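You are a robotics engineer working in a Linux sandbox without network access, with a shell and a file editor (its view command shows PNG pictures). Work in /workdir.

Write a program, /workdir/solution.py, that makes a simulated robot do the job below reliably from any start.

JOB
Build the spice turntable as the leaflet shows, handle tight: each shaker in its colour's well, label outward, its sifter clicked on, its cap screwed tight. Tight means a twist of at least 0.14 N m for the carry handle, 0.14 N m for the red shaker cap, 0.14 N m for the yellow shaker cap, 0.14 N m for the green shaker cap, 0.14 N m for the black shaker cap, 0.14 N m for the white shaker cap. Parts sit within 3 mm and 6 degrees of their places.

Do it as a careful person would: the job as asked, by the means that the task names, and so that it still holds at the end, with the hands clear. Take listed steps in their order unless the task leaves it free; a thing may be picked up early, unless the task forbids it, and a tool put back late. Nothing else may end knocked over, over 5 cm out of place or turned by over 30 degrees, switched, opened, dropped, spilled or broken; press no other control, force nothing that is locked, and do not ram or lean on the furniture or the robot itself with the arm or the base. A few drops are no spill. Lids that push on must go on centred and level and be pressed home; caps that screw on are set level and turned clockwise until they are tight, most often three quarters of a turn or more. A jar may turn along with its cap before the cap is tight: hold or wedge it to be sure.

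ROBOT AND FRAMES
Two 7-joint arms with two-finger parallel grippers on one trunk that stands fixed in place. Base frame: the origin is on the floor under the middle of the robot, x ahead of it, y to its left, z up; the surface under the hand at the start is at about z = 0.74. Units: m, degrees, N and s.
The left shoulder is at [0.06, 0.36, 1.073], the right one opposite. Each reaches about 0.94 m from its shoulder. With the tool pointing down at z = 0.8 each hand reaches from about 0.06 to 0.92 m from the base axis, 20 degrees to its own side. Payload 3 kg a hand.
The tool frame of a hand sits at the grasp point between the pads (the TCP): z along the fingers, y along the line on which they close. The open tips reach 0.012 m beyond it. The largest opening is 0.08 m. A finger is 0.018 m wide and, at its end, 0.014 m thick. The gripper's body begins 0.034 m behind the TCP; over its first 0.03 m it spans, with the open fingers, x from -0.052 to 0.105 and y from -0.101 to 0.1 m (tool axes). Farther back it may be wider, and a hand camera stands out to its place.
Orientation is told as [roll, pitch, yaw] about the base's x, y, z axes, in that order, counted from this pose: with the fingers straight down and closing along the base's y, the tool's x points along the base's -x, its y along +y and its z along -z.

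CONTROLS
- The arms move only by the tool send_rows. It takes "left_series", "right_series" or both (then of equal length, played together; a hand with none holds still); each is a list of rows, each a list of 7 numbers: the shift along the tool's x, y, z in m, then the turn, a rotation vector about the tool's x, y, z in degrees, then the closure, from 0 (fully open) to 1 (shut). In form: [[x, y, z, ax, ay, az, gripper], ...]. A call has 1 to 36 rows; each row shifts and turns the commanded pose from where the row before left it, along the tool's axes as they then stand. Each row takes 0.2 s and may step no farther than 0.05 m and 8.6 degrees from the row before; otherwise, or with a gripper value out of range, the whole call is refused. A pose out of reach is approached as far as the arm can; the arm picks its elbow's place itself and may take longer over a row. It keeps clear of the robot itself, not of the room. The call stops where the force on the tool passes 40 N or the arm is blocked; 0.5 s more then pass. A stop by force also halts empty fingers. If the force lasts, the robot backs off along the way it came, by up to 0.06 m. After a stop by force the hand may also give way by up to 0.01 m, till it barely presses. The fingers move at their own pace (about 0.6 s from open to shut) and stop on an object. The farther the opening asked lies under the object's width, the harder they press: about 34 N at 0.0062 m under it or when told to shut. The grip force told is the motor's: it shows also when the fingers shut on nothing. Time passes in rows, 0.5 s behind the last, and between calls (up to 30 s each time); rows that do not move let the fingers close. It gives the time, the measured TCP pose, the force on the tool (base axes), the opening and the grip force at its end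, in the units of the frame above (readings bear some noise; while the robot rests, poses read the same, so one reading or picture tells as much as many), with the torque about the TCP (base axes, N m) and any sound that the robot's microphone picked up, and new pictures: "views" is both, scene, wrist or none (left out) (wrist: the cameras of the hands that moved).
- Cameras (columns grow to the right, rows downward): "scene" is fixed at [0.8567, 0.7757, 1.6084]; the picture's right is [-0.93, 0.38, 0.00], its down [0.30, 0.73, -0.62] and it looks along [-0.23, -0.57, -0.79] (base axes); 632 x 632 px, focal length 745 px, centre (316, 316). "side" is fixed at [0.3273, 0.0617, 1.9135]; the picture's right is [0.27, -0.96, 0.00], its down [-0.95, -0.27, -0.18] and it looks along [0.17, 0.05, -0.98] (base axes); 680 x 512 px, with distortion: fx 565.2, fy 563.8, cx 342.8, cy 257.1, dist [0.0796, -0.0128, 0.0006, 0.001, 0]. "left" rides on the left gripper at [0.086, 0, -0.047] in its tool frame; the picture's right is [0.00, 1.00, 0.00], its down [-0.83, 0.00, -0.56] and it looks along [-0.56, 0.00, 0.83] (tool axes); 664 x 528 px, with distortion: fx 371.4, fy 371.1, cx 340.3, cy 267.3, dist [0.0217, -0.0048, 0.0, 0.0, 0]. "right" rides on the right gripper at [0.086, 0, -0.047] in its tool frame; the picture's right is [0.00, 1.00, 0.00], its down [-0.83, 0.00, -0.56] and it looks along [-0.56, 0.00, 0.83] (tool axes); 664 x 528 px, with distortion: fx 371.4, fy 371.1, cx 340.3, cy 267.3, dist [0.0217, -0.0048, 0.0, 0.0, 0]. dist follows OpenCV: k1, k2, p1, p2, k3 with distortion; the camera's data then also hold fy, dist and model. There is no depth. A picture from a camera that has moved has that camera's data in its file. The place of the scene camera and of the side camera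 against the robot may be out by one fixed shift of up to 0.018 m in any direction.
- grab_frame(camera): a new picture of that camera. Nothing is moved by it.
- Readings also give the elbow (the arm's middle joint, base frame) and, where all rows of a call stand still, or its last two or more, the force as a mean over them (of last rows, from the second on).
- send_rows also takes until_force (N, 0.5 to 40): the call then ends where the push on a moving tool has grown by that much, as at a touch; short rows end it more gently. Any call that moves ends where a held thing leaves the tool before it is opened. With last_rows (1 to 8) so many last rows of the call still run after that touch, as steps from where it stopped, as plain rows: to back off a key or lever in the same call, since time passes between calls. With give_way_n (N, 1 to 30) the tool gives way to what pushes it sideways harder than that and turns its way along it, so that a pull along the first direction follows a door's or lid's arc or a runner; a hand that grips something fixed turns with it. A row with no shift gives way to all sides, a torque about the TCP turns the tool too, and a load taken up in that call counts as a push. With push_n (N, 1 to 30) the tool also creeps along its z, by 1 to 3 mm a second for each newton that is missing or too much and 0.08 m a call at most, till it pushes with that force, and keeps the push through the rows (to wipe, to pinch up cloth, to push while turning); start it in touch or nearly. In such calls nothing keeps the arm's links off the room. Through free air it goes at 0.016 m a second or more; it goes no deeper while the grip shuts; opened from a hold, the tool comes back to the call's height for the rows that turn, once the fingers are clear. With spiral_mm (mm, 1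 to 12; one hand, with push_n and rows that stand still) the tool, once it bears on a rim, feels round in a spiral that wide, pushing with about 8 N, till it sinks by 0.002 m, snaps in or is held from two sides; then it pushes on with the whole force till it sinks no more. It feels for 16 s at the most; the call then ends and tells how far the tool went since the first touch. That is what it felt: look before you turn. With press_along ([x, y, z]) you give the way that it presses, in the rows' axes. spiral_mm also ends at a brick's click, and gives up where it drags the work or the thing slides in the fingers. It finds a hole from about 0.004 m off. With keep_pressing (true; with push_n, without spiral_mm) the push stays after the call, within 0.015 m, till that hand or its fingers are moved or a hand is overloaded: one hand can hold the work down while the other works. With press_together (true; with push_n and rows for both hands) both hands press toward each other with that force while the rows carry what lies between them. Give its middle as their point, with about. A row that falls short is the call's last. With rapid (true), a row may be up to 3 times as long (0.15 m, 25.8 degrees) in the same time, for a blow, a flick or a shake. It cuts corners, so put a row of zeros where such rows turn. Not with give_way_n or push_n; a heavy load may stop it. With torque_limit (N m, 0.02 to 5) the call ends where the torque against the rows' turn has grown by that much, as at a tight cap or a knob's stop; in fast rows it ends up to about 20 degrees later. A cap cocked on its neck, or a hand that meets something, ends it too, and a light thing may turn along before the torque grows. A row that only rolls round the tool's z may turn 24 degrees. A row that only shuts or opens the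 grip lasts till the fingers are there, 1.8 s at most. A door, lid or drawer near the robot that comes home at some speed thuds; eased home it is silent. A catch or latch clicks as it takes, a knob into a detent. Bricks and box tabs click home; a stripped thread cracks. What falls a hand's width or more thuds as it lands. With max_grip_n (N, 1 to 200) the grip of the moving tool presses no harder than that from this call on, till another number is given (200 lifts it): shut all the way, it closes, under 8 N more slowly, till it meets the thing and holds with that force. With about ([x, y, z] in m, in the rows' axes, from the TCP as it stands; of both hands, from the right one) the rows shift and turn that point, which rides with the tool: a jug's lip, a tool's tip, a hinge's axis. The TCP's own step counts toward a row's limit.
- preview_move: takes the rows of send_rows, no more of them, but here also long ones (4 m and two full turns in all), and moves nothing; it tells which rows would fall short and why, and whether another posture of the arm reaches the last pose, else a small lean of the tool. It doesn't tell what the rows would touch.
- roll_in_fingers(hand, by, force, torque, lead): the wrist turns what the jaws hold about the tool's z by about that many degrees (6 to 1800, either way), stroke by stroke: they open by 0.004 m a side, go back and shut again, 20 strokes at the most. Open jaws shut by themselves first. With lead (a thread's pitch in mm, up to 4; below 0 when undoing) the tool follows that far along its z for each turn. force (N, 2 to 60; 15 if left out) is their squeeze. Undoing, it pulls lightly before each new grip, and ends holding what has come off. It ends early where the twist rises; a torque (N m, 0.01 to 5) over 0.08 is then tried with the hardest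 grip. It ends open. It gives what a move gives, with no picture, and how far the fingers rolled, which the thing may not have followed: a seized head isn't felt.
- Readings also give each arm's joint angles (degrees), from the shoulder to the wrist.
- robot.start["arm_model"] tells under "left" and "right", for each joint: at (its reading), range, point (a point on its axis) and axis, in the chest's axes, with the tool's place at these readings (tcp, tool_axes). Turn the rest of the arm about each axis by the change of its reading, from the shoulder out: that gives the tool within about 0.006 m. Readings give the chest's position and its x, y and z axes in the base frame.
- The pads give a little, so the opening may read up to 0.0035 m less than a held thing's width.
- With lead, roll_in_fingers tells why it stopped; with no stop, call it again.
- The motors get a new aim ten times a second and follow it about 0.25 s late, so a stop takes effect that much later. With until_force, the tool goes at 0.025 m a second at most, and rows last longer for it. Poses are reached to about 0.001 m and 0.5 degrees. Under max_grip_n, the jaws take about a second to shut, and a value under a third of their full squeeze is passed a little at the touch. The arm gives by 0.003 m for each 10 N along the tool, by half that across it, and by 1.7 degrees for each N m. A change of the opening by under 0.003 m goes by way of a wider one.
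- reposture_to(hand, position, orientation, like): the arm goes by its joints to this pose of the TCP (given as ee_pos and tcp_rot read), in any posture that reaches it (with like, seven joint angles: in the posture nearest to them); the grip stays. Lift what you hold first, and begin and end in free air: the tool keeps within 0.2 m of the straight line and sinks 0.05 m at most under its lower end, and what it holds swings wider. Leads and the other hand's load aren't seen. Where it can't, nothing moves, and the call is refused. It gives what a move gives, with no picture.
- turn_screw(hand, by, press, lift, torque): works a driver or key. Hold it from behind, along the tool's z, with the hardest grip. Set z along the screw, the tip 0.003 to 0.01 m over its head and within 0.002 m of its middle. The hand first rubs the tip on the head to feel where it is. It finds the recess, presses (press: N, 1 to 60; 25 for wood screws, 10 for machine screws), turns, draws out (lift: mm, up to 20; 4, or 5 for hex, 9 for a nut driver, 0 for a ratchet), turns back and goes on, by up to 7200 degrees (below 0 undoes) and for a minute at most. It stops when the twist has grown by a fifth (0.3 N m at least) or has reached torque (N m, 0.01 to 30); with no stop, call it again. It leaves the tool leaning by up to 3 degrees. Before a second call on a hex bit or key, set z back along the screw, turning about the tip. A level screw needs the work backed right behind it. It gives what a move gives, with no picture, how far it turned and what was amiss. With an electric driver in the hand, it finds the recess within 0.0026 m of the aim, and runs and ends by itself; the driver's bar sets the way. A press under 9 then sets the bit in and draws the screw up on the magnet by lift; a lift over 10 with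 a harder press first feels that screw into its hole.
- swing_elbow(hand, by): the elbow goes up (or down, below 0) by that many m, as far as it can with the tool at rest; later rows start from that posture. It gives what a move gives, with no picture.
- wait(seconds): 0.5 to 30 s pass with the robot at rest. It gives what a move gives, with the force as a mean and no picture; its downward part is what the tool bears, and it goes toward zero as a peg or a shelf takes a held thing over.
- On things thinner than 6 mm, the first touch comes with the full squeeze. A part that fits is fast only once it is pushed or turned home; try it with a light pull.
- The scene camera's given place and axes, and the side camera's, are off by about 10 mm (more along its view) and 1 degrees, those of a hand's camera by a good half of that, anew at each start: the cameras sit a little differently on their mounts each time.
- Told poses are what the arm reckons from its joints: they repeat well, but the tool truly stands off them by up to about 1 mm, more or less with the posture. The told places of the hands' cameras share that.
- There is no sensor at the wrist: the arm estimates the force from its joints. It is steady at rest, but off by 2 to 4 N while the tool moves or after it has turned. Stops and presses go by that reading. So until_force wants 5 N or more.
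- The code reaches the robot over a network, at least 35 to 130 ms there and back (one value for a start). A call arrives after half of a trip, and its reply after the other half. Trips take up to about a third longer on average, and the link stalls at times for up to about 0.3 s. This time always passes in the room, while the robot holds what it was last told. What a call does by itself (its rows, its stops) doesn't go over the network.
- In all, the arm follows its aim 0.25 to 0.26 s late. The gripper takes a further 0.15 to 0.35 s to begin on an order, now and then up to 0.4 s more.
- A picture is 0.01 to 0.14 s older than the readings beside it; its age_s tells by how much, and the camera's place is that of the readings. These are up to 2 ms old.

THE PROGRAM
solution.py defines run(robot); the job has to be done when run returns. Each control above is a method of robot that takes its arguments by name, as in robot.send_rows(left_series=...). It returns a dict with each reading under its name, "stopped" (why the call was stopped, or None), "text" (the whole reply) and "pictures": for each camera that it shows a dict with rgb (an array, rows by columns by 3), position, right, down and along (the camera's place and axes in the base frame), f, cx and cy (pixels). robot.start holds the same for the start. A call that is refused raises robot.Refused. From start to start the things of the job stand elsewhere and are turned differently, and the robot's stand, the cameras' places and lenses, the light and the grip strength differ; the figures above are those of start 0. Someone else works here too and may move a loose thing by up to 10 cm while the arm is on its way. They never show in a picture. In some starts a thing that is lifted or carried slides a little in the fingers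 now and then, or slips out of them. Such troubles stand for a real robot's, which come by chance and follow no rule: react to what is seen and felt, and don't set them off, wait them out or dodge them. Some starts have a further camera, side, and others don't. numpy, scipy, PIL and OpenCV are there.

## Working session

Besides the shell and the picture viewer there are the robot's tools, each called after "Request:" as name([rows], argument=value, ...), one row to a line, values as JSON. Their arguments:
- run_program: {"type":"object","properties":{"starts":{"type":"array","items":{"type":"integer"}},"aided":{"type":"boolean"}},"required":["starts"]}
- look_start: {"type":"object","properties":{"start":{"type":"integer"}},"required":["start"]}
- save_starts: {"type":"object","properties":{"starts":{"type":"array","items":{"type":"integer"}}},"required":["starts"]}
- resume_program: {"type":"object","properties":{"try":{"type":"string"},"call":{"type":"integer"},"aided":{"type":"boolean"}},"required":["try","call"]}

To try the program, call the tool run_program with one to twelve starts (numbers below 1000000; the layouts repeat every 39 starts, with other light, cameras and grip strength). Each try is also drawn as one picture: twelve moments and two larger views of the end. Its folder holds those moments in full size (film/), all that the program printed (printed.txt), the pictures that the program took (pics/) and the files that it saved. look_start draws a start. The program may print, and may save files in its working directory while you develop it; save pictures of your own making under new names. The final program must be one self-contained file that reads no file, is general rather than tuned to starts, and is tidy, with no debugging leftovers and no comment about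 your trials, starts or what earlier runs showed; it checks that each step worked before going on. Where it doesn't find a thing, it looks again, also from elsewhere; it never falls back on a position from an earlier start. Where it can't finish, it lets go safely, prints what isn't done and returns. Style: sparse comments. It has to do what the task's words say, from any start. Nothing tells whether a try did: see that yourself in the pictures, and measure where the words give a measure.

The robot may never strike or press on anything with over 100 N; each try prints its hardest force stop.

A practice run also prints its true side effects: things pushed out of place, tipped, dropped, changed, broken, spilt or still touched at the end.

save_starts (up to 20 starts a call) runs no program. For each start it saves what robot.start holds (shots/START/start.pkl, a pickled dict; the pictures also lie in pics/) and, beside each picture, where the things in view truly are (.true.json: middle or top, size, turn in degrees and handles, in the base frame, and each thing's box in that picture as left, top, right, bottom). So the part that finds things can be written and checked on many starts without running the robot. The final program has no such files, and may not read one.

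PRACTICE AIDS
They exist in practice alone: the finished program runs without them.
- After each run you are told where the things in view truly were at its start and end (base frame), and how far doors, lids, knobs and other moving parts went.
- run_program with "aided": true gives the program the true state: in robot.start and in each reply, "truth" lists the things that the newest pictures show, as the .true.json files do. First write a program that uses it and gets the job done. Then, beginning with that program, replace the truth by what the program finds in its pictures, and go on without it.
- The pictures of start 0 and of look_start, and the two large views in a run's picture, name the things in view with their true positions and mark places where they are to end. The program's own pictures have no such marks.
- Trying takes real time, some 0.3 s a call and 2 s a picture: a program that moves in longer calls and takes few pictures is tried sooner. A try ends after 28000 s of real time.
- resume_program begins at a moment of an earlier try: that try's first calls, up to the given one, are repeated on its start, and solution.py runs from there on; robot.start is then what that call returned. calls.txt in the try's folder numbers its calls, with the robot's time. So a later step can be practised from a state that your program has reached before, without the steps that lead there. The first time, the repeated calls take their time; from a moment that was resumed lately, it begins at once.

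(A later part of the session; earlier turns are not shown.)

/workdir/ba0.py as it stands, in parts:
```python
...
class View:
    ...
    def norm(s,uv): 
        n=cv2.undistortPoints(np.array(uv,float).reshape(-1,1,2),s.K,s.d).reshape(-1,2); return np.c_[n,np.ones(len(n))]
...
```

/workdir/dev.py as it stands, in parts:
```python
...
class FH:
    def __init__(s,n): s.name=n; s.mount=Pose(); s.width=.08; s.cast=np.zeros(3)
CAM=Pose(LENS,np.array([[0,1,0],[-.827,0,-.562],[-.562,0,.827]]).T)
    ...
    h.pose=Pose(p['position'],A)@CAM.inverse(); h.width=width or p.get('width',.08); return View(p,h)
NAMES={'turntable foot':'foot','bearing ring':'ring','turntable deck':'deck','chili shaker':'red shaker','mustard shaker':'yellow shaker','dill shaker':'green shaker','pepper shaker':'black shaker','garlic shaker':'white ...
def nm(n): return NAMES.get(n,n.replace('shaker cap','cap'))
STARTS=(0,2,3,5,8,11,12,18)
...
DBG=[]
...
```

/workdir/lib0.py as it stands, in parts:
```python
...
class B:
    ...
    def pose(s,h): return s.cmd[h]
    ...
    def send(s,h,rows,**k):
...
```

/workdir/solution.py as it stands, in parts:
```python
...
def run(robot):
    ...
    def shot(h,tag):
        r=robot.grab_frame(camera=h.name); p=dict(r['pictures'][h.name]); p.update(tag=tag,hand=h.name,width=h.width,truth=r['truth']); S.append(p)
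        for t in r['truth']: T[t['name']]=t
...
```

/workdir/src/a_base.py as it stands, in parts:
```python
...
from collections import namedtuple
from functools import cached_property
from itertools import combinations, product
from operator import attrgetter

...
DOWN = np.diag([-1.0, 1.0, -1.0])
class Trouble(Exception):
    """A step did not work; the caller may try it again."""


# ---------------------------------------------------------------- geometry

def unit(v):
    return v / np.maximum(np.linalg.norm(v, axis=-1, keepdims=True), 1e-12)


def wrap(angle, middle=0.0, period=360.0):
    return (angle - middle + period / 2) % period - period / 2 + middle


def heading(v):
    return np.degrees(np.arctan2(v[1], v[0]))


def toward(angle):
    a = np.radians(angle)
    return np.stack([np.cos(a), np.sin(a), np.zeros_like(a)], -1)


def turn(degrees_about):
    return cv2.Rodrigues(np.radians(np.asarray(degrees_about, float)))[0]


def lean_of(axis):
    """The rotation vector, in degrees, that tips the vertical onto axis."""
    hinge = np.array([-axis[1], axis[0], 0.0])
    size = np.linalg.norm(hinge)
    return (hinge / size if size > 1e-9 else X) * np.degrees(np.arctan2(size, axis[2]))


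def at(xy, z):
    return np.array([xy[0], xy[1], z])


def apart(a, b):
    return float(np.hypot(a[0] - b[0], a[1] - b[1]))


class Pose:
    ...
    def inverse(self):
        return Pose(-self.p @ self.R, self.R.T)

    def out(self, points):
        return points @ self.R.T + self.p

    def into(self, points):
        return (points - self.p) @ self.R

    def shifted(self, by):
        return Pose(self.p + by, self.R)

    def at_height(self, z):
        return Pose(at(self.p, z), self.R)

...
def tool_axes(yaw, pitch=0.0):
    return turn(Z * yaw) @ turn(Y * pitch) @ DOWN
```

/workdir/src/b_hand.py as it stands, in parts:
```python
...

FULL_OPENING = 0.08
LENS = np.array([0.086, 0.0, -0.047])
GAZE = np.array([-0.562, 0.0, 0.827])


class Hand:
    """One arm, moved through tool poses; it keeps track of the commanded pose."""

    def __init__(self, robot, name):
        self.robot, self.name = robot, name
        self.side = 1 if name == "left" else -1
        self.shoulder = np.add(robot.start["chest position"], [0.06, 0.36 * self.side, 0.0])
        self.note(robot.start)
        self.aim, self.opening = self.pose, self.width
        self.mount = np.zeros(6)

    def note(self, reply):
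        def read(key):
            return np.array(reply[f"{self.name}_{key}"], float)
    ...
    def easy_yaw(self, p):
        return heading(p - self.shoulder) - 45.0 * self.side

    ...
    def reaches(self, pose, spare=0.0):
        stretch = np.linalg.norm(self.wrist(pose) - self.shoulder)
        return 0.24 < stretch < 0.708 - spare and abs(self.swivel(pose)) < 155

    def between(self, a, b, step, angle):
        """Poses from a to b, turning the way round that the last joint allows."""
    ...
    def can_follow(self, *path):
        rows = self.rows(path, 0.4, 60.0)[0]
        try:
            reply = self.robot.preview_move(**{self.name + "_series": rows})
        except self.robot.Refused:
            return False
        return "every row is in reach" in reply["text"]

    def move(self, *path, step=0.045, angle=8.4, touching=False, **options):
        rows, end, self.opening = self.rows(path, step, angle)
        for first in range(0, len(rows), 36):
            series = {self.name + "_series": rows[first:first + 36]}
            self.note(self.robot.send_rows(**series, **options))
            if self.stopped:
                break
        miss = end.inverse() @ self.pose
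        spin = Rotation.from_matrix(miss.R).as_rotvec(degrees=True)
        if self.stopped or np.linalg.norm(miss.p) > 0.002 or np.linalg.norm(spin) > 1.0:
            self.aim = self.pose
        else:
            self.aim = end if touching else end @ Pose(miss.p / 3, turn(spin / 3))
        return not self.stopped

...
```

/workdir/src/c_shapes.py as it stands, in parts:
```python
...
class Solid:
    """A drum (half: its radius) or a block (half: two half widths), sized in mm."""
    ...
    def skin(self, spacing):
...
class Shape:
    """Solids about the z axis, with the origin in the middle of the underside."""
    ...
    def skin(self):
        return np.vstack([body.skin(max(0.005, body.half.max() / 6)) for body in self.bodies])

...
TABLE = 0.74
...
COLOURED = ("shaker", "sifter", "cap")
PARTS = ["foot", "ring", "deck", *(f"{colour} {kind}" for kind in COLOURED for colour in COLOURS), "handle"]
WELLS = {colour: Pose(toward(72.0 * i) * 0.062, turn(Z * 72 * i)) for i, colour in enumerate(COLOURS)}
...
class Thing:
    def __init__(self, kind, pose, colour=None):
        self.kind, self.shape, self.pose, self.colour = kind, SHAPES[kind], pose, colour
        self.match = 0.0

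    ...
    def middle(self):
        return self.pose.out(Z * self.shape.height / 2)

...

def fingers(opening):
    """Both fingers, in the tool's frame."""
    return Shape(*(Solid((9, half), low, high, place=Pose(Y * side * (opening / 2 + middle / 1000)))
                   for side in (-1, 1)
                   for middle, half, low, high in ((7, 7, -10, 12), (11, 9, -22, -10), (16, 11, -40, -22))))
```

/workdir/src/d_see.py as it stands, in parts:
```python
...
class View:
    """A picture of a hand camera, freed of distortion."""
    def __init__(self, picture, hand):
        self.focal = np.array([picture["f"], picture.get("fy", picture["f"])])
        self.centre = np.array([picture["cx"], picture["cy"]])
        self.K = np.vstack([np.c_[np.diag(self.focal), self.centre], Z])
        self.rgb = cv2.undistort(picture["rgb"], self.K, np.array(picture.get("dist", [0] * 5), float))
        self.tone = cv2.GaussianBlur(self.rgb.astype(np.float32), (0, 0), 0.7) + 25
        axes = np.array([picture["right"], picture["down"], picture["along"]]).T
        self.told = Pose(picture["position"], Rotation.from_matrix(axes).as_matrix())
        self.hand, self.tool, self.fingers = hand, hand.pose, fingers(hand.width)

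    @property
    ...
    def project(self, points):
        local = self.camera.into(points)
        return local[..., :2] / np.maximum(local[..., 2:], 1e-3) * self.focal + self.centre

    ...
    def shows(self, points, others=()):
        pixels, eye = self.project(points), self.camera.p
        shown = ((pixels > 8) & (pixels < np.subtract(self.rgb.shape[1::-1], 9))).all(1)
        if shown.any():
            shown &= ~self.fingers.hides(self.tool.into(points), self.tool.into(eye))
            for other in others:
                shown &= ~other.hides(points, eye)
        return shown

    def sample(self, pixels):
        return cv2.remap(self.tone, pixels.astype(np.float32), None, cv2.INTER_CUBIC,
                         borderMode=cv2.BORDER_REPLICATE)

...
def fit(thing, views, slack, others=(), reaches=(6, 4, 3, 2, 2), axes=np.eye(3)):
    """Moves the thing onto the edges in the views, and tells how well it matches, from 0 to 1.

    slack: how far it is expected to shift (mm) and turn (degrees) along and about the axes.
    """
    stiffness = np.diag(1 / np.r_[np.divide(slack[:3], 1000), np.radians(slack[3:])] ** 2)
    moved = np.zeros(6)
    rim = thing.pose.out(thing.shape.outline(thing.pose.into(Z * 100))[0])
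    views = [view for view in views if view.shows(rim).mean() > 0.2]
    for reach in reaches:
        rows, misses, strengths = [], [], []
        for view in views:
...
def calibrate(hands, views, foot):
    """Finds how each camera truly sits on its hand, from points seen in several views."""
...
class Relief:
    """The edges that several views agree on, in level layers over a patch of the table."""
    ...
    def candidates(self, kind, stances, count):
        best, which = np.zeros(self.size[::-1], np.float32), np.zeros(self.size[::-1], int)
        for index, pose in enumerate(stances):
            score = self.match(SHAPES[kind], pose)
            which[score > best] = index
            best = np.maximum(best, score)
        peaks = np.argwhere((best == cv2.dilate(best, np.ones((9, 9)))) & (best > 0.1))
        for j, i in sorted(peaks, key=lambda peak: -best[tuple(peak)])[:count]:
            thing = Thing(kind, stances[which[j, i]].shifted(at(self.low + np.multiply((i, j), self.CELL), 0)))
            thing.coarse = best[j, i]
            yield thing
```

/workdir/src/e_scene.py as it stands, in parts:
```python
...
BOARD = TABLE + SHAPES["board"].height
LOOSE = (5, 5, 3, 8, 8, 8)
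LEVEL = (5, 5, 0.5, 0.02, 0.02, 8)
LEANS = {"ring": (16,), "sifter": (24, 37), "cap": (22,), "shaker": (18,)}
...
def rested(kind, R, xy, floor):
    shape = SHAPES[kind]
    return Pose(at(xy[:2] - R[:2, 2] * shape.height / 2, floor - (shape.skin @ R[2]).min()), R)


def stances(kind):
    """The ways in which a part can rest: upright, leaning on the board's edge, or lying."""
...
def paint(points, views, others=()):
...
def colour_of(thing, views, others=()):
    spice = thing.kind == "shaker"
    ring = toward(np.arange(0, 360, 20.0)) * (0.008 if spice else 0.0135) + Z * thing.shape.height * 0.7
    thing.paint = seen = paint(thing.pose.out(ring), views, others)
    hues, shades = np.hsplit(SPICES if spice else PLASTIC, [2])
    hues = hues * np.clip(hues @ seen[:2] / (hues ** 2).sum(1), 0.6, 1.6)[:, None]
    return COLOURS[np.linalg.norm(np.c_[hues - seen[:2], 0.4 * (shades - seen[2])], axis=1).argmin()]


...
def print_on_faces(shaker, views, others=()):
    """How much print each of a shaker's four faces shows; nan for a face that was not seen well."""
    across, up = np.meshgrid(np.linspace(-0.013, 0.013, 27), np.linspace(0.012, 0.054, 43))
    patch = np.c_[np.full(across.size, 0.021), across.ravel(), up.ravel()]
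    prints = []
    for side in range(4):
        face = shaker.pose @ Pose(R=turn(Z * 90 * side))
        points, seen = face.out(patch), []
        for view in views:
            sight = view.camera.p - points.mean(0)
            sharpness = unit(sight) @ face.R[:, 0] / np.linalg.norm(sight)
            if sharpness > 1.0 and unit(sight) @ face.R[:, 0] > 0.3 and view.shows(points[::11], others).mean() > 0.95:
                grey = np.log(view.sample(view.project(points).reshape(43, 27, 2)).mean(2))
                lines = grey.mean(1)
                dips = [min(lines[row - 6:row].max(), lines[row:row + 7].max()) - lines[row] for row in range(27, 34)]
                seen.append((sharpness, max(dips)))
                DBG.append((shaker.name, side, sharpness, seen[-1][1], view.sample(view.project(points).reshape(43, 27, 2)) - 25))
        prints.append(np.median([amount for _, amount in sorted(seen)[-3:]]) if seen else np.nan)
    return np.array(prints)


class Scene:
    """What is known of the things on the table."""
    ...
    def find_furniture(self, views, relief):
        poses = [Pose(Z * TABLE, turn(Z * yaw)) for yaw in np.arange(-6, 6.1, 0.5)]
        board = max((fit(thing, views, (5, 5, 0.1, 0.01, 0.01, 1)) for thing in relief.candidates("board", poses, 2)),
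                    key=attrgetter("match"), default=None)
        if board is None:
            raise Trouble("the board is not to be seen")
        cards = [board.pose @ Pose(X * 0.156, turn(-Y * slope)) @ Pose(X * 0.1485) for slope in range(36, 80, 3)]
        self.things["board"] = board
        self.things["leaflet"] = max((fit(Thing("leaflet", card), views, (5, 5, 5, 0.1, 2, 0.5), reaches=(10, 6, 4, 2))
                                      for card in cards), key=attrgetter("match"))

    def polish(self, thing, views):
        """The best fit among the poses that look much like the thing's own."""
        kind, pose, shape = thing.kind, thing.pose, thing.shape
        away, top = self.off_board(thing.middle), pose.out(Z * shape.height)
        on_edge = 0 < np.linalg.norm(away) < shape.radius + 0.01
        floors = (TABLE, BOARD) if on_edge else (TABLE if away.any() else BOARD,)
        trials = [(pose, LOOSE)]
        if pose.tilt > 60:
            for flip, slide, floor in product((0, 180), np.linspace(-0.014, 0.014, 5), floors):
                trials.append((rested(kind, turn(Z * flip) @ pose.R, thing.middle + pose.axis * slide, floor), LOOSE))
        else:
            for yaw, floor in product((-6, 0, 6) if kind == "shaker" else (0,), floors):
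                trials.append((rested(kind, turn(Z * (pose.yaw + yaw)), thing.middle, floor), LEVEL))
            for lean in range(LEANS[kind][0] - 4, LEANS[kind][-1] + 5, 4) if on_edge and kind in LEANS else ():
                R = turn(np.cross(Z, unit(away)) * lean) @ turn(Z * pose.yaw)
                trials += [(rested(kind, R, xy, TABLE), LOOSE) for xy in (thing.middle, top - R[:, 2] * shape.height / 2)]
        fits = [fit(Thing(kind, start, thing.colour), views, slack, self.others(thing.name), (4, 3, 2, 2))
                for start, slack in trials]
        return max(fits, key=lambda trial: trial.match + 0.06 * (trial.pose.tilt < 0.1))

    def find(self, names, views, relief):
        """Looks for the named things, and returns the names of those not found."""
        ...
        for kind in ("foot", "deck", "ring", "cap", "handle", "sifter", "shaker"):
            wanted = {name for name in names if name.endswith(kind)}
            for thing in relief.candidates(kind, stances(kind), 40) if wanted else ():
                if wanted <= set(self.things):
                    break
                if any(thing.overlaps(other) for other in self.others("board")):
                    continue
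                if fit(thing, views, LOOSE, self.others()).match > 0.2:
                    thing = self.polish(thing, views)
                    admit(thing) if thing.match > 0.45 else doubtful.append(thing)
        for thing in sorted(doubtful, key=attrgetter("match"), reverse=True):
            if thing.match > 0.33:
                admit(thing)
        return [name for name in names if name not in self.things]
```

View /workdir/v/o.png

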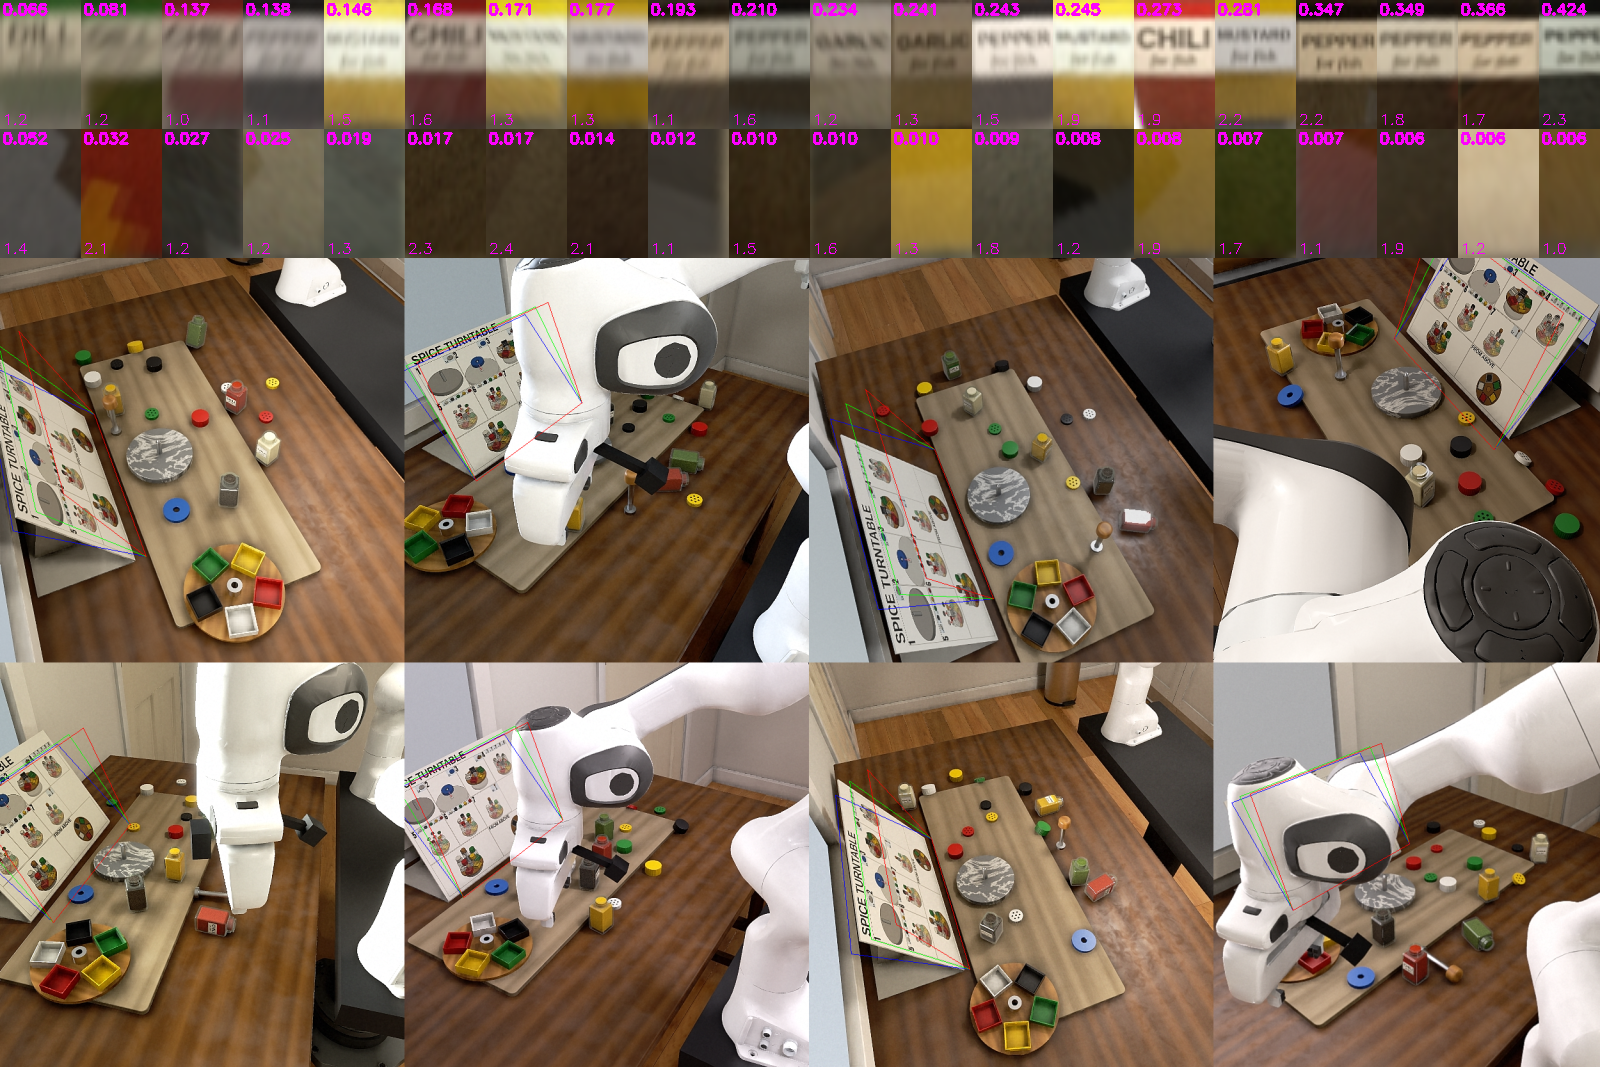

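```bash
cd /workdir && mv src/c_shapes.py src/b_shapes.py && mv src/b_hand.py src/f_hand.py && python3 - <<'E'
s=open('src/e_scene.py').read()
s=s.replace("""        cards = [board.pose @ Pose(X * 0.156, turn(-Y * slope)) @ Pose(X * 0.1485) for slope in range(36, 80, 3)]
""","""        cards = [board.pose @ Pose((behind, aside, 0), turn(-Y * 54)) @ Pose(X * 0.1485)
                 for behind in (0.156, 0.17) for aside in np.arange(-0.18, 0.19, 0.015)]
""").replace("(5, 5, 5, 0.1, 2, 0.5)","(5, 5, 1, 0.02, 0.3, 0.5)")
s=s.replace("""                DBG.append((shaker.name, side, sharpness, seen[-1][1], view.sample(view.project(points).reshape(43, 27, 2)) - 25))
""","").replace("thing.paint = seen =","seen =")
a=s.index("            for lean in range(LEANS"); b=s.index("        fits = [fit")
s=s[:a]+'''            if on_edge and kind in LEANS:
                ways = (-45, -20, 0, 20, 45) if np.abs(away[:2]).min() > 0.002 else (0,)
                for way, lean in product(ways, range(LEANS[kind][0] - 4, LEANS[kind][-1] + 5, 4)):
                    R = turn(toward(heading(away) + way + 90) * lean) @ turn(Z * pose.yaw)
                    trials += [(rested(kind, R, xy, TABLE), LOOSE)
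                               for xy in (thing.middle, top - R[:, 2] * shape.height / 2)]
'''+s[b:]
s=s.replace("""                    thing = self.polish(thing, views)
""","""                    thing = self.polish(thing, views)
                    if 0.27 < thing.match < 0.45:
                        thing = self.polish(thing, views)
""")
open('src/e_scene.py','w').write(s)
s=open('src/d_see.py').read()
s=s.replace("""            thing = Thing(kind, stances[which[j, i]].shifted(at(self.low + np.multiply((i, j), self.CELL), 0)))
            thing.coarse = best[j, i]
            yield thing
""","""            yield Thing(kind, stances[which[j, i]].shifted(at(self.low + np.multiply((i, j), self.CELL), 0)))
""")
s=s.replace("""hand.pose, fingers(hand.width)
""","""hand.pose, fingers(round(hand.width, 3))
        self.load = hand.load and Thing(hand.load.kind, hand.pose @ hand.hold)
""").replace("""            for other in others:
""","""            for other in filter(None, (self.load, *others)):
""")
open('src/d_see.py','w').write(s)
s=open('src/b_shapes.py').read()
s=s.replace("def fingers(opening):","@cache\ndef fingers(opening):")
open('src/b_shapes.py','w').write(s)
s=open('src/a_base.py').read()
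s=s.replace("import cached_property","import cache, cached_property").replace("import combinations, product","import combinations, islice, product").replace("import attrgetter","import attrgetter, itemgetter")
s=s.replace("""    def at_height(self""","""    def spun(self, angle):
        return Pose(self.p, turn(Z * angle) @ self.R)

    def at_height(self""")
open('src/a_base.py','w').write(s)

s=open('src/f_hand.py').read()
s=s.replace("""GAZE = np.array([-0.562, 0.0, 0.827])
""","""GAZE = np.array([-0.562, 0.0, 0.827])
GRIPPER = Shape(Solid((20, 101), -60, -34), Solid((32, 103), -105, -60), Solid(48, -280, -105), Solid(88, -165, -120),
                *(Solid(half, low, high, place=Pose(X * x / 1000)) for x, half, low, high in
                  ((-36, (16, 28), -115, -45), (50, (20, 12), -120, -55), (88, (18, 18), -80, -34))))
GRIPPER_SKIN = np.vstack([body.skin(0.011 if body.place.p[2] > -0.1 else 0.025) for body in GRIPPER.bodies])
""")
s=s.replace("""        self.mount = np.zeros(6)
""","""        self.mount, self.cast = Pose(), np.zeros(3)
        self.load, self.hold = None, None
        self.rest = Pose(self.shoulder + (0.3, 0.2 * self.side, -0.02), tool_axes(20.0 * self.side))
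""")
s=s.replace("rows = self.rows(path, 0.4, 60.0)[0]","rows = self.rows(path, 0.2, 40.0)[0]")
s=s[:s.index("    def move(self")]+'''    def send(self, *path, step=0.045, angle=8.4, **options):
        """Runs the path, and tells whether it ran to its end."""
        rows, self.aim, self.opening = self.rows(path, step, angle)
        for first in range(0, len(rows), 36):
            self.note(self.robot.send_rows(**{self.name + "_series": rows[first:first + 36]}, **options))
            if self.stopped:
                break
        miss = self.aim.inverse() @ self.pose
        spin = Rotation.from_matrix(miss.R).as_rotvec(degrees=True)
        astray = max(np.linalg.norm(miss.p) / 0.003, np.linalg.norm(spin) / 1.5)
        if self.stopped or astray > 1: log("   stop", self.name, self.stopped[:90], mm(miss.p), spin.round(1), self.force)  #D
        if self.stopped or astray > 1:
            self.aim = self.pose
        if self.load and self.width < GRIPS[self.load.kind].width / 4:
            raise Trouble(f"the {self.load.name} slipped out of the fingers")
        return not self.stopped and astray < 3

    def move(self, *path):
        pace = {} if self.load else {"step": 0.07, "angle": 16, "rapid": True}
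        if not self.send(*path, **pace):
            raise Trouble(f"the {self.name} hand did not get where it should")

    def settle(self, goal):
        """Takes out what is left of the way to the goal."""
        for _ in range(3):
            if apart(self.pose.p, goal.p) < 0.0003:
                break
            self.aim = self.pose
            self.move(goal)

    def feel(self, goal, force):
        """Moves slowly toward the goal, and tells whether something was met."""
        self.send(goal, step=0.005, until_force=force)
        return bool(self.stopped)

    def shut(self, force):
        self.send(0.0, max_grip_n=force)

    def open(self, opening):
        self.load = None
        self.send(opening)

    def look(self):
        reply = self.robot.grab_frame(camera=self.name)
        seen(reply, self)  #D
        return View(reply["pictures"][self.name], self)

    def viewpoint(self, target, yaw, pitch, distance):
        R = tool_axes(yaw, pitch)
        return Pose(target - R @ (LENS + GAZE * distance), R)


'''
s=s.replace('''FULL_OPENING = 0.08''','''# width between the pads, height of the pinch on the part, its depth beyond the TCP, squeeze
Grip = namedtuple("Grip", "width pinch depth force")
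GRIPS = {
    "ring": Grip(0.056, 0.005, 0.0085, 25),
    "deck": Grip(0.028, 0.020, 0.003, 200),
    "shaker": Grip(0.042, 0.054, 0.002, 30),
    "sifter": Grip(0.034, 0.005, 0.0083, 20),
    "cap": Grip(0.042, 0.010, 0.005, 20),
    "handle": Grip(0.032, 0.099, 0.001, 200),
}
FULL_OPENING = 0.08''')
open('src/f_hand.py','w').write(s)
E
cat > src/g_plan.py <<'E'
# ---------------------------------------------------------------- planning

Grasp = namedtuple("Grasp", "hand tool opening")


def room(hand, tool, opening, things, load=None):
    """The least gap between the arm, with its load, and the things or the table."""
    body, tips = tool.out(GRIPPER_SKIN), tool.out(fingers(round(opening, 3)).skin)
    wrist = hand.wrist(tool)
    forearm = wrist + np.outer((0, 0.05, 0.1, 0.15), unit(hand.shoulder + Z * 0.1 - wrist))
    low = tips if load is None else np.vstack([tips, tool.out(load)])
    gaps = [body[:, 2].min() - TABLE - 0.002, wrist[2] - TABLE - 0.085]
    grazing = tips[:, 2].min() < TABLE + 0.0005
    for thing in things:
        if thing.kind == "board":
            gaps.append(thing.distance(body).min() - 0.002)
            grazing |= thing.distance(tips).min() < 0.0005
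        elif apart(thing.middle, tool.p) < thing.shape.radius + 0.33:
            top, near = thing.skin[:, 2].max() + 0.03, thing.shape.radius + thing.shape.height + 0.03
            for points, pad in ((body, 0.002), (low, 0.0), (forearm, 0.08)):
                points = points[(points[:, 2] < top + pad) & (np.abs(points - thing.middle).max(1) < near + pad)]
                if len(points):
                    gaps.append(thing.distance(points).min() - pad)
    return -1.0 if grazing else min(gaps)


def backed_off(tool, distance):
    """The tool moved upward in the plane of its pads."""
    return tool.shifted(unit(Z - tool.R[2, 1] * tool.R[:, 1]) * distance)


def grasp_options(thing, hand, skew):
    """Tool poses at the thing that lie within skew degrees of its axis, each with a cost."""
    grip, axis = GRIPS[thing.kind], thing.pose.axis
    lying = thing.pose.tilt > 60
    nudges = [(0, 0, 0), (0, 0, 1.5)]
    if skew > 30:
        nudges += [(0, 0, 3), (0, 0, 4.5), (0, 5, 0), (0, -5, 0), (0, 5, 3), (0, -5, 3)]
    if lying and thing.kind == "shaker":
        nudges = [(along, 0, up) for along in (0, 6, -8) for up in (0, 4, 8)]
    for around in range(0, 360, 90 if thing.kind == "shaker" else 15):
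        closing = thing.pose.R @ toward(around)
        if not thing.shape.period and thing.pose.tilt > 3:
            closing = turn(axis * around) @ unit(lean_of(axis))
        if abs(closing[2]) > (0.1 if lying else 0.33):
            continue
        down = unit(closing[2] * closing - Z)
        ways = [turn(closing * pitch) @ down for pitch in range(-55, 56, 5)]
        for way in [-axis] + [way for way in ways if np.cos(np.radians(skew)) <= -way @ axis < 0.9999]:
            off = np.degrees(np.arccos(np.clip(-way @ axis, -1, 1)))
            tool = Pose(thing.pose.out(Z * grip.pinch) - way * grip.depth, np.c_[np.cross(closing, way), closing, way])
            if way[2] < -0.55 and hand.reaches(tool, 0.004):
                cost = abs(off - 50 * lying) / 10 + 6 * abs(closing[2]) + (hand.swivel(tool) / 130) ** 2
                for along, aside, up in nudges:
                    yield (cost + (abs(along) + abs(aside) + up) / (8 if lying else 2.5), hand,
                           tool.shifted((axis * along + tool.R[:, 0] * aside + Z * up) / 1000))


def grasps(thing, hands, things, skew):
    """Grasps with room for the hand, the best first."""
    width, waiting = GRIPS[thing.kind].width, []
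    options = sorted((option for hand in hands for option in grasp_options(thing, hand, skew)), key=itemgetter(0))
    for cost, hand, tool in options[:2500] + [(np.inf, None, None)]:
        waiting.sort(key=itemgetter(0))
        while waiting and waiting[0][0] <= cost:
            yield waiting.pop(0)[1]
        if hand is None or thing.distance(tool.out(GRIPPER_SKIN)).min() < 0.002:
            continue
        for gap in (0.005,) if thing.kind == "deck" else (0.008, 0.003):
            spare = room(hand, tool, width + 2 * gap, things)
            if spare > 0.001:
                spare = min(spare, room(hand, backed_off(tool, 0.03), width + 2 * gap, things))
            if spare > 0.001:
                tight = max(0.012 - spare, 0) * 300 + (0.008 - gap) * 300
                waiting.append((cost + tight, Grasp(hand, tool, width + 2 * gap)))
            elif spare < -0.005:
                break


def deliveries(hand, thing, hold, seats, things, swivel=0.0):
    """Tool poses that bring the held thing to one of the seats, the best first."""
    def cost(tool):
        outward = abs(tool.axis @ toward(heading(tool.p - hand.shoulder)))
        return ((hand.swivel(tool) - swivel) / 130) ** 2 + 3 * outward ** 2

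    tools = [seat @ hold.inverse() for seat in seats]
    for tool in sorted((tool for tool in tools if hand.reaches(tool, 0.004)), key=cost):
        if room(hand, tool, GRIPS[thing.kind].width + 0.01, things) > 0.005:
            yield tool


def any_way_round(seat):
    return [seat.spun(angle) for angle in range(0, 360, 15)]


def free_spots(scene, thing, hands):
    """Level places where the thing can be set down and taken up again, the best first."""
    board, radius = scene["board"], thing.shape.radius
    spots = board.pose.out(np.array(list(product(np.arange(-0.29, 0.1, 0.02), np.arange(-0.38, 0.5, 0.02), [0]))))
    beyond = (np.abs(board.pose.into(spots)) - board.shape.solids[0].half)[:, :2].max(1)
    spots[:, 2] = np.where(beyond > 0, TABLE, BOARD)
    gap = np.min([other.distance(spots + Z * 0.01) for other in scene.others("board", thing.name)], axis=0)
    gap = np.minimum(gap, np.linalg.norm((spots - scene["foot"].pose.p)[:, :2], axis=1) - 0.12) - radius
    cost = np.linalg.norm(spots - thing.pose.p, axis=1) / 15 - np.minimum(gap, 0.09)
    chosen = []
    for i in np.argsort(cost):
        tools = [(hand, Pose(spots[i], tool_axes(hand.easy_yaw(spots[i])))) for hand in hands]
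        if (gap[i] > 0.025 and abs(beyond[i]) > radius + 0.015 and all(apart(spots[i], spot) > 0.05 for spot in chosen)
                and all(hand.reaches(tool, 0.04) and apart(tool.p, hand.shoulder) > 0.36 for hand, tool in tools)):
            chosen.append(spots[i])
            yield Pose(spots[i])


def route(hand, start, goal, things, load=None):
    """A path over the top of the things."""
    def clear(path):
        poses = [pose for a, b in zip([start] + path, path) for pose in hand.between(a, b, 0.025, 14)]
        return all(room(hand, pose, hand.width, things, load) > needed for pose in poses)

    needed = min(0.015, *(room(hand, end, hand.width, things, load) - 0.002 for end in (start, goal)))
    height = max(start.p[2], goal.p[2])
    lowest = np.vstack([GRIPPER_SKIN[::5], Z * 0.015] + ([] if load is None else [load]))
    hang = max(-(lowest @ pose.R[2]).min() for pose in [start] + hand.between(start, goal, 1.0, 20))
    safe = TABLE + 0.145 + hang if apart(start.p, goal.p) > 0.1 else 0.0
    if min(start.p[2], goal.p[2]) >= safe and clear([goal]):
        return [goal]
    for z in max(height, safe) + np.arange(0, 0.2, 0.025):
        path = [within_reach(hand, end.at_height(z)) for end in (start, goal) if z > end.p[2] + 0.001] + [goal]
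        if clear(path):
            return path
    raise Trouble("there is no free way for the hand")


def within_reach(hand, tool):
    for _ in range(10):
        if np.linalg.norm(hand.wrist(tool) - hand.shoulder) < 0.704:
            break
        tool = tool.shifted(-0.005 * toward(heading(tool.p - hand.shoulder)))
    return tool


E
cat > src/h_work.py <<'E'
# ---------------------------------------------------------------- looking and handling

# camera places over the left half of the table: x, y, the tool's yaw and pitch
SURVEY = ((0.47, 0.54, 0, 30), (0.47, 0.32, 0, 30), (0.47, 0.10, 0, 30), (0.61, 0.10, 0, 14), (0.62, 0.32, 0, 14),
          (0.62, 0.54, 0, 14), (0.75, 0.48, 75, 26), (0.78, 0.26, 75, 26), (0.76, 0.04, 75, 26))
TABLE_PATCH = (0.24, -0.62), (1.02, 0.8)


class Worker:
    """Looks at things, takes them up and sets them down."""

    def __init__(self, robot):
        self.robot, self.scene = robot, Scene()
        self.hands = [Hand(robot, "left"), Hand(robot, "right")]
        self.main = self.hands[0]
        self.mounted = []

    def travel(self, hand, goal, opening=None):
        for other in self.hands:
            if other is not hand and goal is not hand.rest and apart(other.pose.p, other.rest.p) > 0.02:
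                self.travel(other, other.rest)
        things = [thing for thing in self.scene.others() if thing is not hand.load]
        load = hand.hold.out(hand.load.shape.skin) if hand.load else None
        path = route(hand, hand.aim, goal, things, load)
        if opening is not None and abs(opening - hand.opening) > 0.001:
            path.insert(max(len(path) - 1, 1), opening)
        hand.move(*path)

    def look_from(self, hand, tools, count):
        """Views from the first of the tool poses that the hand can take."""
        things = [thing for thing in self.scene.others() if thing is not hand.load]
        load = hand.hold.out(hand.load.shape.skin) if hand.load else None
        views = []
        for tool in tools:
            if len(views) < count and hand.reaches(tool, 0.004) and room(hand, tool, hand.width, things, load) > 0.01:
                self.travel(hand, tool)
                views.append(hand.look())
        return views

    def sweep(self, shift=(0.0, 0.0, 0.0)):
        views = []
        for hand in sorted(self.hands, key=lambda hand: hand is self.main):
            tools = [hand.viewpoint(np.add((x, y * hand.side, TABLE + 0.36), shift), yaw * hand.side, pitch, 0.0)
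                     for x, y, yaw, pitch in SURVEY]
            views += self.look_from(hand, tools, len(tools))
        return views

    def circle(self, hand, point, count, distance=0.26):
        """Views of a point from several sides."""
        sides = ((0, 5), (60, 25), (-60, 25), (-120, 10), (120, 10), (0, -12), (40, -10), (-40, -10), (-165, 35))
        ahead = heading(point - hand.shoulder)
        return self.look_from(hand, [hand.viewpoint(point, ahead + yaw * hand.side, pitch, distance)
                                     for yaw, pitch in sides], count)

    def survey(self):
        for hand in self.hands:
            self.travel(hand, hand.rest, FULL_OPENING)
        views = self.sweep()
        feet = [fit(foot, views, LEVEL, reaches=(12, 8, 6))
                for foot in Relief(views, *TABLE_PATCH).candidates("foot", stances("foot"), 4)]
        ring = toward(np.arange(0, 360, 10.0)) * 0.045 + Z * 0.018
        foot = min(feet, key=lambda foot: np.abs(paint(foot.pose.out(ring), views)[:2]).sum(), default=None)
        if foot is None:
            raise Trouble("the foot is not to be seen")
        self.main = hand = min(self.hands, key=lambda hand: apart(hand.shoulder, foot.pose.p))
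        ahead = heading(foot.pose.p - hand.shoulder)
        sides = ((85, 10, 0.26), (70, 35, 0.2), (0, -8, 0.28), (0, 0, 0.19), (-80, 25, 0.2), (-90, 50, 0.3),
                 (-165, 22, 0.27))
        views += self.look_from(hand, [hand.viewpoint(foot.middle, ahead + yaw * hand.side, pitch, distance)
                                       for yaw, pitch, distance in sides], len(sides))
        if calibrate(self.hands, views, foot) < 300:
            raise Trouble("the cameras' views do not agree")
        for hand in self.hands:
            hand.cast = paint(foot.pose.out(ring), [view for view in views if view.hand is hand]) * (1, 1, 0)
            log("mount", mm(hand.mount.p), Rotation.from_matrix(hand.mount.R).as_rotvec(degrees=True).round(2), len(views))  #D
        relief = Relief(views, *TABLE_PATCH)
        self.scene.find_furniture(views, relief)
        if self.scene.find(PARTS, views, relief):
            self.search()
        for thing in self.scene.others(): report("found", thing)  #D
        for thing in self.scene.others():
            if thing.kind == "shaker":
                self.read_label(thing, views)

    def search(self, near=None):
        """Looks for what is missing or has moved: near a place first, then all over the table."""
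        if near is not None:
            hand = min(self.hands, key=lambda hand: apart(hand.shoulder, near) - 0.1 * (hand is self.main))
            views = self.circle(hand, at(near, TABLE), 4, 0.33)
            if not self.review(views, near[:2] - 0.22, near[:2] + 0.22):
                return
        for shift in ((-0.03, 0.04, -0.03), (-0.07, -0.05, 0.03)):
            if not self.review(self.sweep(shift), *TABLE_PATCH):
                return

    def review(self, views, low, high):
        scene = self.scene
        missing = [name for name in PARTS if name not in scene.things]
        for thing in scene.others("board", "leaflet", "foot", *self.mounted):
            others = scene.others(thing.name)
            if (sum(view.shows(thing.skin[::9] + Z * 0.001, others).mean() > 0.8 for view in views) > 1
                    and fit(Thing(thing.kind, thing.pose), views, (1, 1, 1, 1, 1, 1), others, (3, 2, 2)).match < 0.33):
                missing.append(thing.name)
        log("review", missing)  #D
        left = scene.find(missing, views, Relief(views, low, high))
        for name in set(missing) - set(left): report("refound", scene[name])  #D
        return left

    def read_label(self, shaker, views):
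        """Turns the shaker's frame so that x points out through its label, if the views tell where that is."""
        prints = print_on_faces(shaker, views, self.scene.others(shaker.name))
        ranked = np.sort(np.nan_to_num(prints))
        log("label", shaker.name, prints.round(2))  #D
        if ranked[-1] > 0.09 + ranked[-2]:
            shaker.pose = shaker.pose @ Pose(R=turn(Z * 90 * np.nanargmax(prints)))
            shaker.labelled = True

    def find_label(self, shaker):
        hand, views = self.main, []
        tools = [hand.viewpoint(shaker.middle, shaker.pose.yaw + side, -8, 0.2) for side in range(0, 360, 45)]
        tools = tools[1::4] + tools[3::4] + tools[::2]
        for tool in tools:
            fresh = self.look_from(hand, [tool], 1)
            if fresh:
                views += fresh
                self.confirm(shaker, views)
                self.read_label(shaker, views)
            if shaker.labelled:
                return

    def confirm(self, thing, views):
        """Measures a loose thing anew, and searches for it if it is no longer there."""
        slack = (3, 3, 0.1, 0.01, 0.01, 3) if thing.pose.tilt < 3 else (3, 3, 0.3, 2, 2, 3)
        seen = fit(Thing(thing.kind, thing.pose), views, slack, self.scene.others(thing.name))
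        log("  confirm", thing.name, mm(seen.middle - thing.middle), round(seen.match, 2), len(views))  #D
        if seen.match < 0.33 or apart(seen.middle, thing.middle) > 0.006:
            del self.scene.things[thing.name]
            self.search(thing.middle)
            raise Moved(f"the {thing.name} has moved")
        thing.pose, thing.match = seen.pose, seen.match

    def steep_view(self, hand, tool, rise):
        """A view from nearly above what lies under the tool pose."""
        back, aside = (unit(tool.R[:, i] * (1, 1, 0)) for i in (0, 1))
        shifts = ((-0.05, 0), (-0.03, 0.035), (-0.03, -0.035), (0, 0.045), (0, -0.045), (0.02, 0.03), (0.02, -0.03))
        return self.look_from(hand, [tool.shifted(back * x + aside * y + Z * z)
                                     for z in (rise, rise + 0.04) for x, y in shifts], 1)

    def pick(self, thing, grasp):
        hand, tool, opening = grasp
        grip, before = GRIPS[thing.kind], thing.pose
        clear = thing.skin[:, 2].max() - tool.p[2] + 0.018
        log("pick", thing.name, hand.name, "tool", tool.p.round(3), "swivel", round(hand.swivel(tool)), "lean", lean_of(-tool.axis).round(), "open", round(opening, 3))  #D
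        views = self.steep_view(hand, tool, clear + 0.06)
        if views:
            self.confirm(thing, views)
        self.travel(hand, backed_off(tool, clear + 0.015), opening)
        last = hand.look()
        self.confirm(thing, [last])
        self.confirm(thing, views + [last])
        report("  seen", thing)  #D
        if thing.kind == "shaker":
            tool = thing.pose @ before.inverse() @ tool
        else:
            tool = tool.shifted(thing.pose.out(Z * grip.pinch) - before.out(Z * grip.pinch))
        hand.move(backed_off(tool, clear))
        hand.aim = hand.pose
        if hand.feel(tool, 9) and hand.pose.p[2] > tool.p[2] + 0.003:
            raise Trouble(f"the fingers met something beside the {thing.name}")
        hand.shut(grip.force)
        log("  shut", hand.width, mm(tool.into(hand.pose.p)), hand.force)  #D
        if abs(hand.width - grip.width + 0.001) > 0.004:
            raise Trouble(f"the fingers did not get hold of the {thing.name}")
        hold = hand.pose.inverse() @ thing.pose
        hand.load, hand.hold = thing, hold.shifted(-Y * hold.out(Z * grip.pinch)[1])
        hand.send(within_reach(hand, hand.aim.shifted(Z * 0.04)), step=0.015)

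    def check_hold(self, hand, view):
        """Measures how the load sits in the fingers."""
        thing, view.load = hand.load, None

        def trial(x, z, pitch):
            start = view.tool @ Pose((x / 1000, 0, z / 1000), turn(Y * pitch)) @ hand.hold
            return fit(Thing(thing.kind, start), [view], (2, 0.3, 2, 0.1, 3, 3), axes=view.tool.R, reaches=(4, 3, 2, 2))

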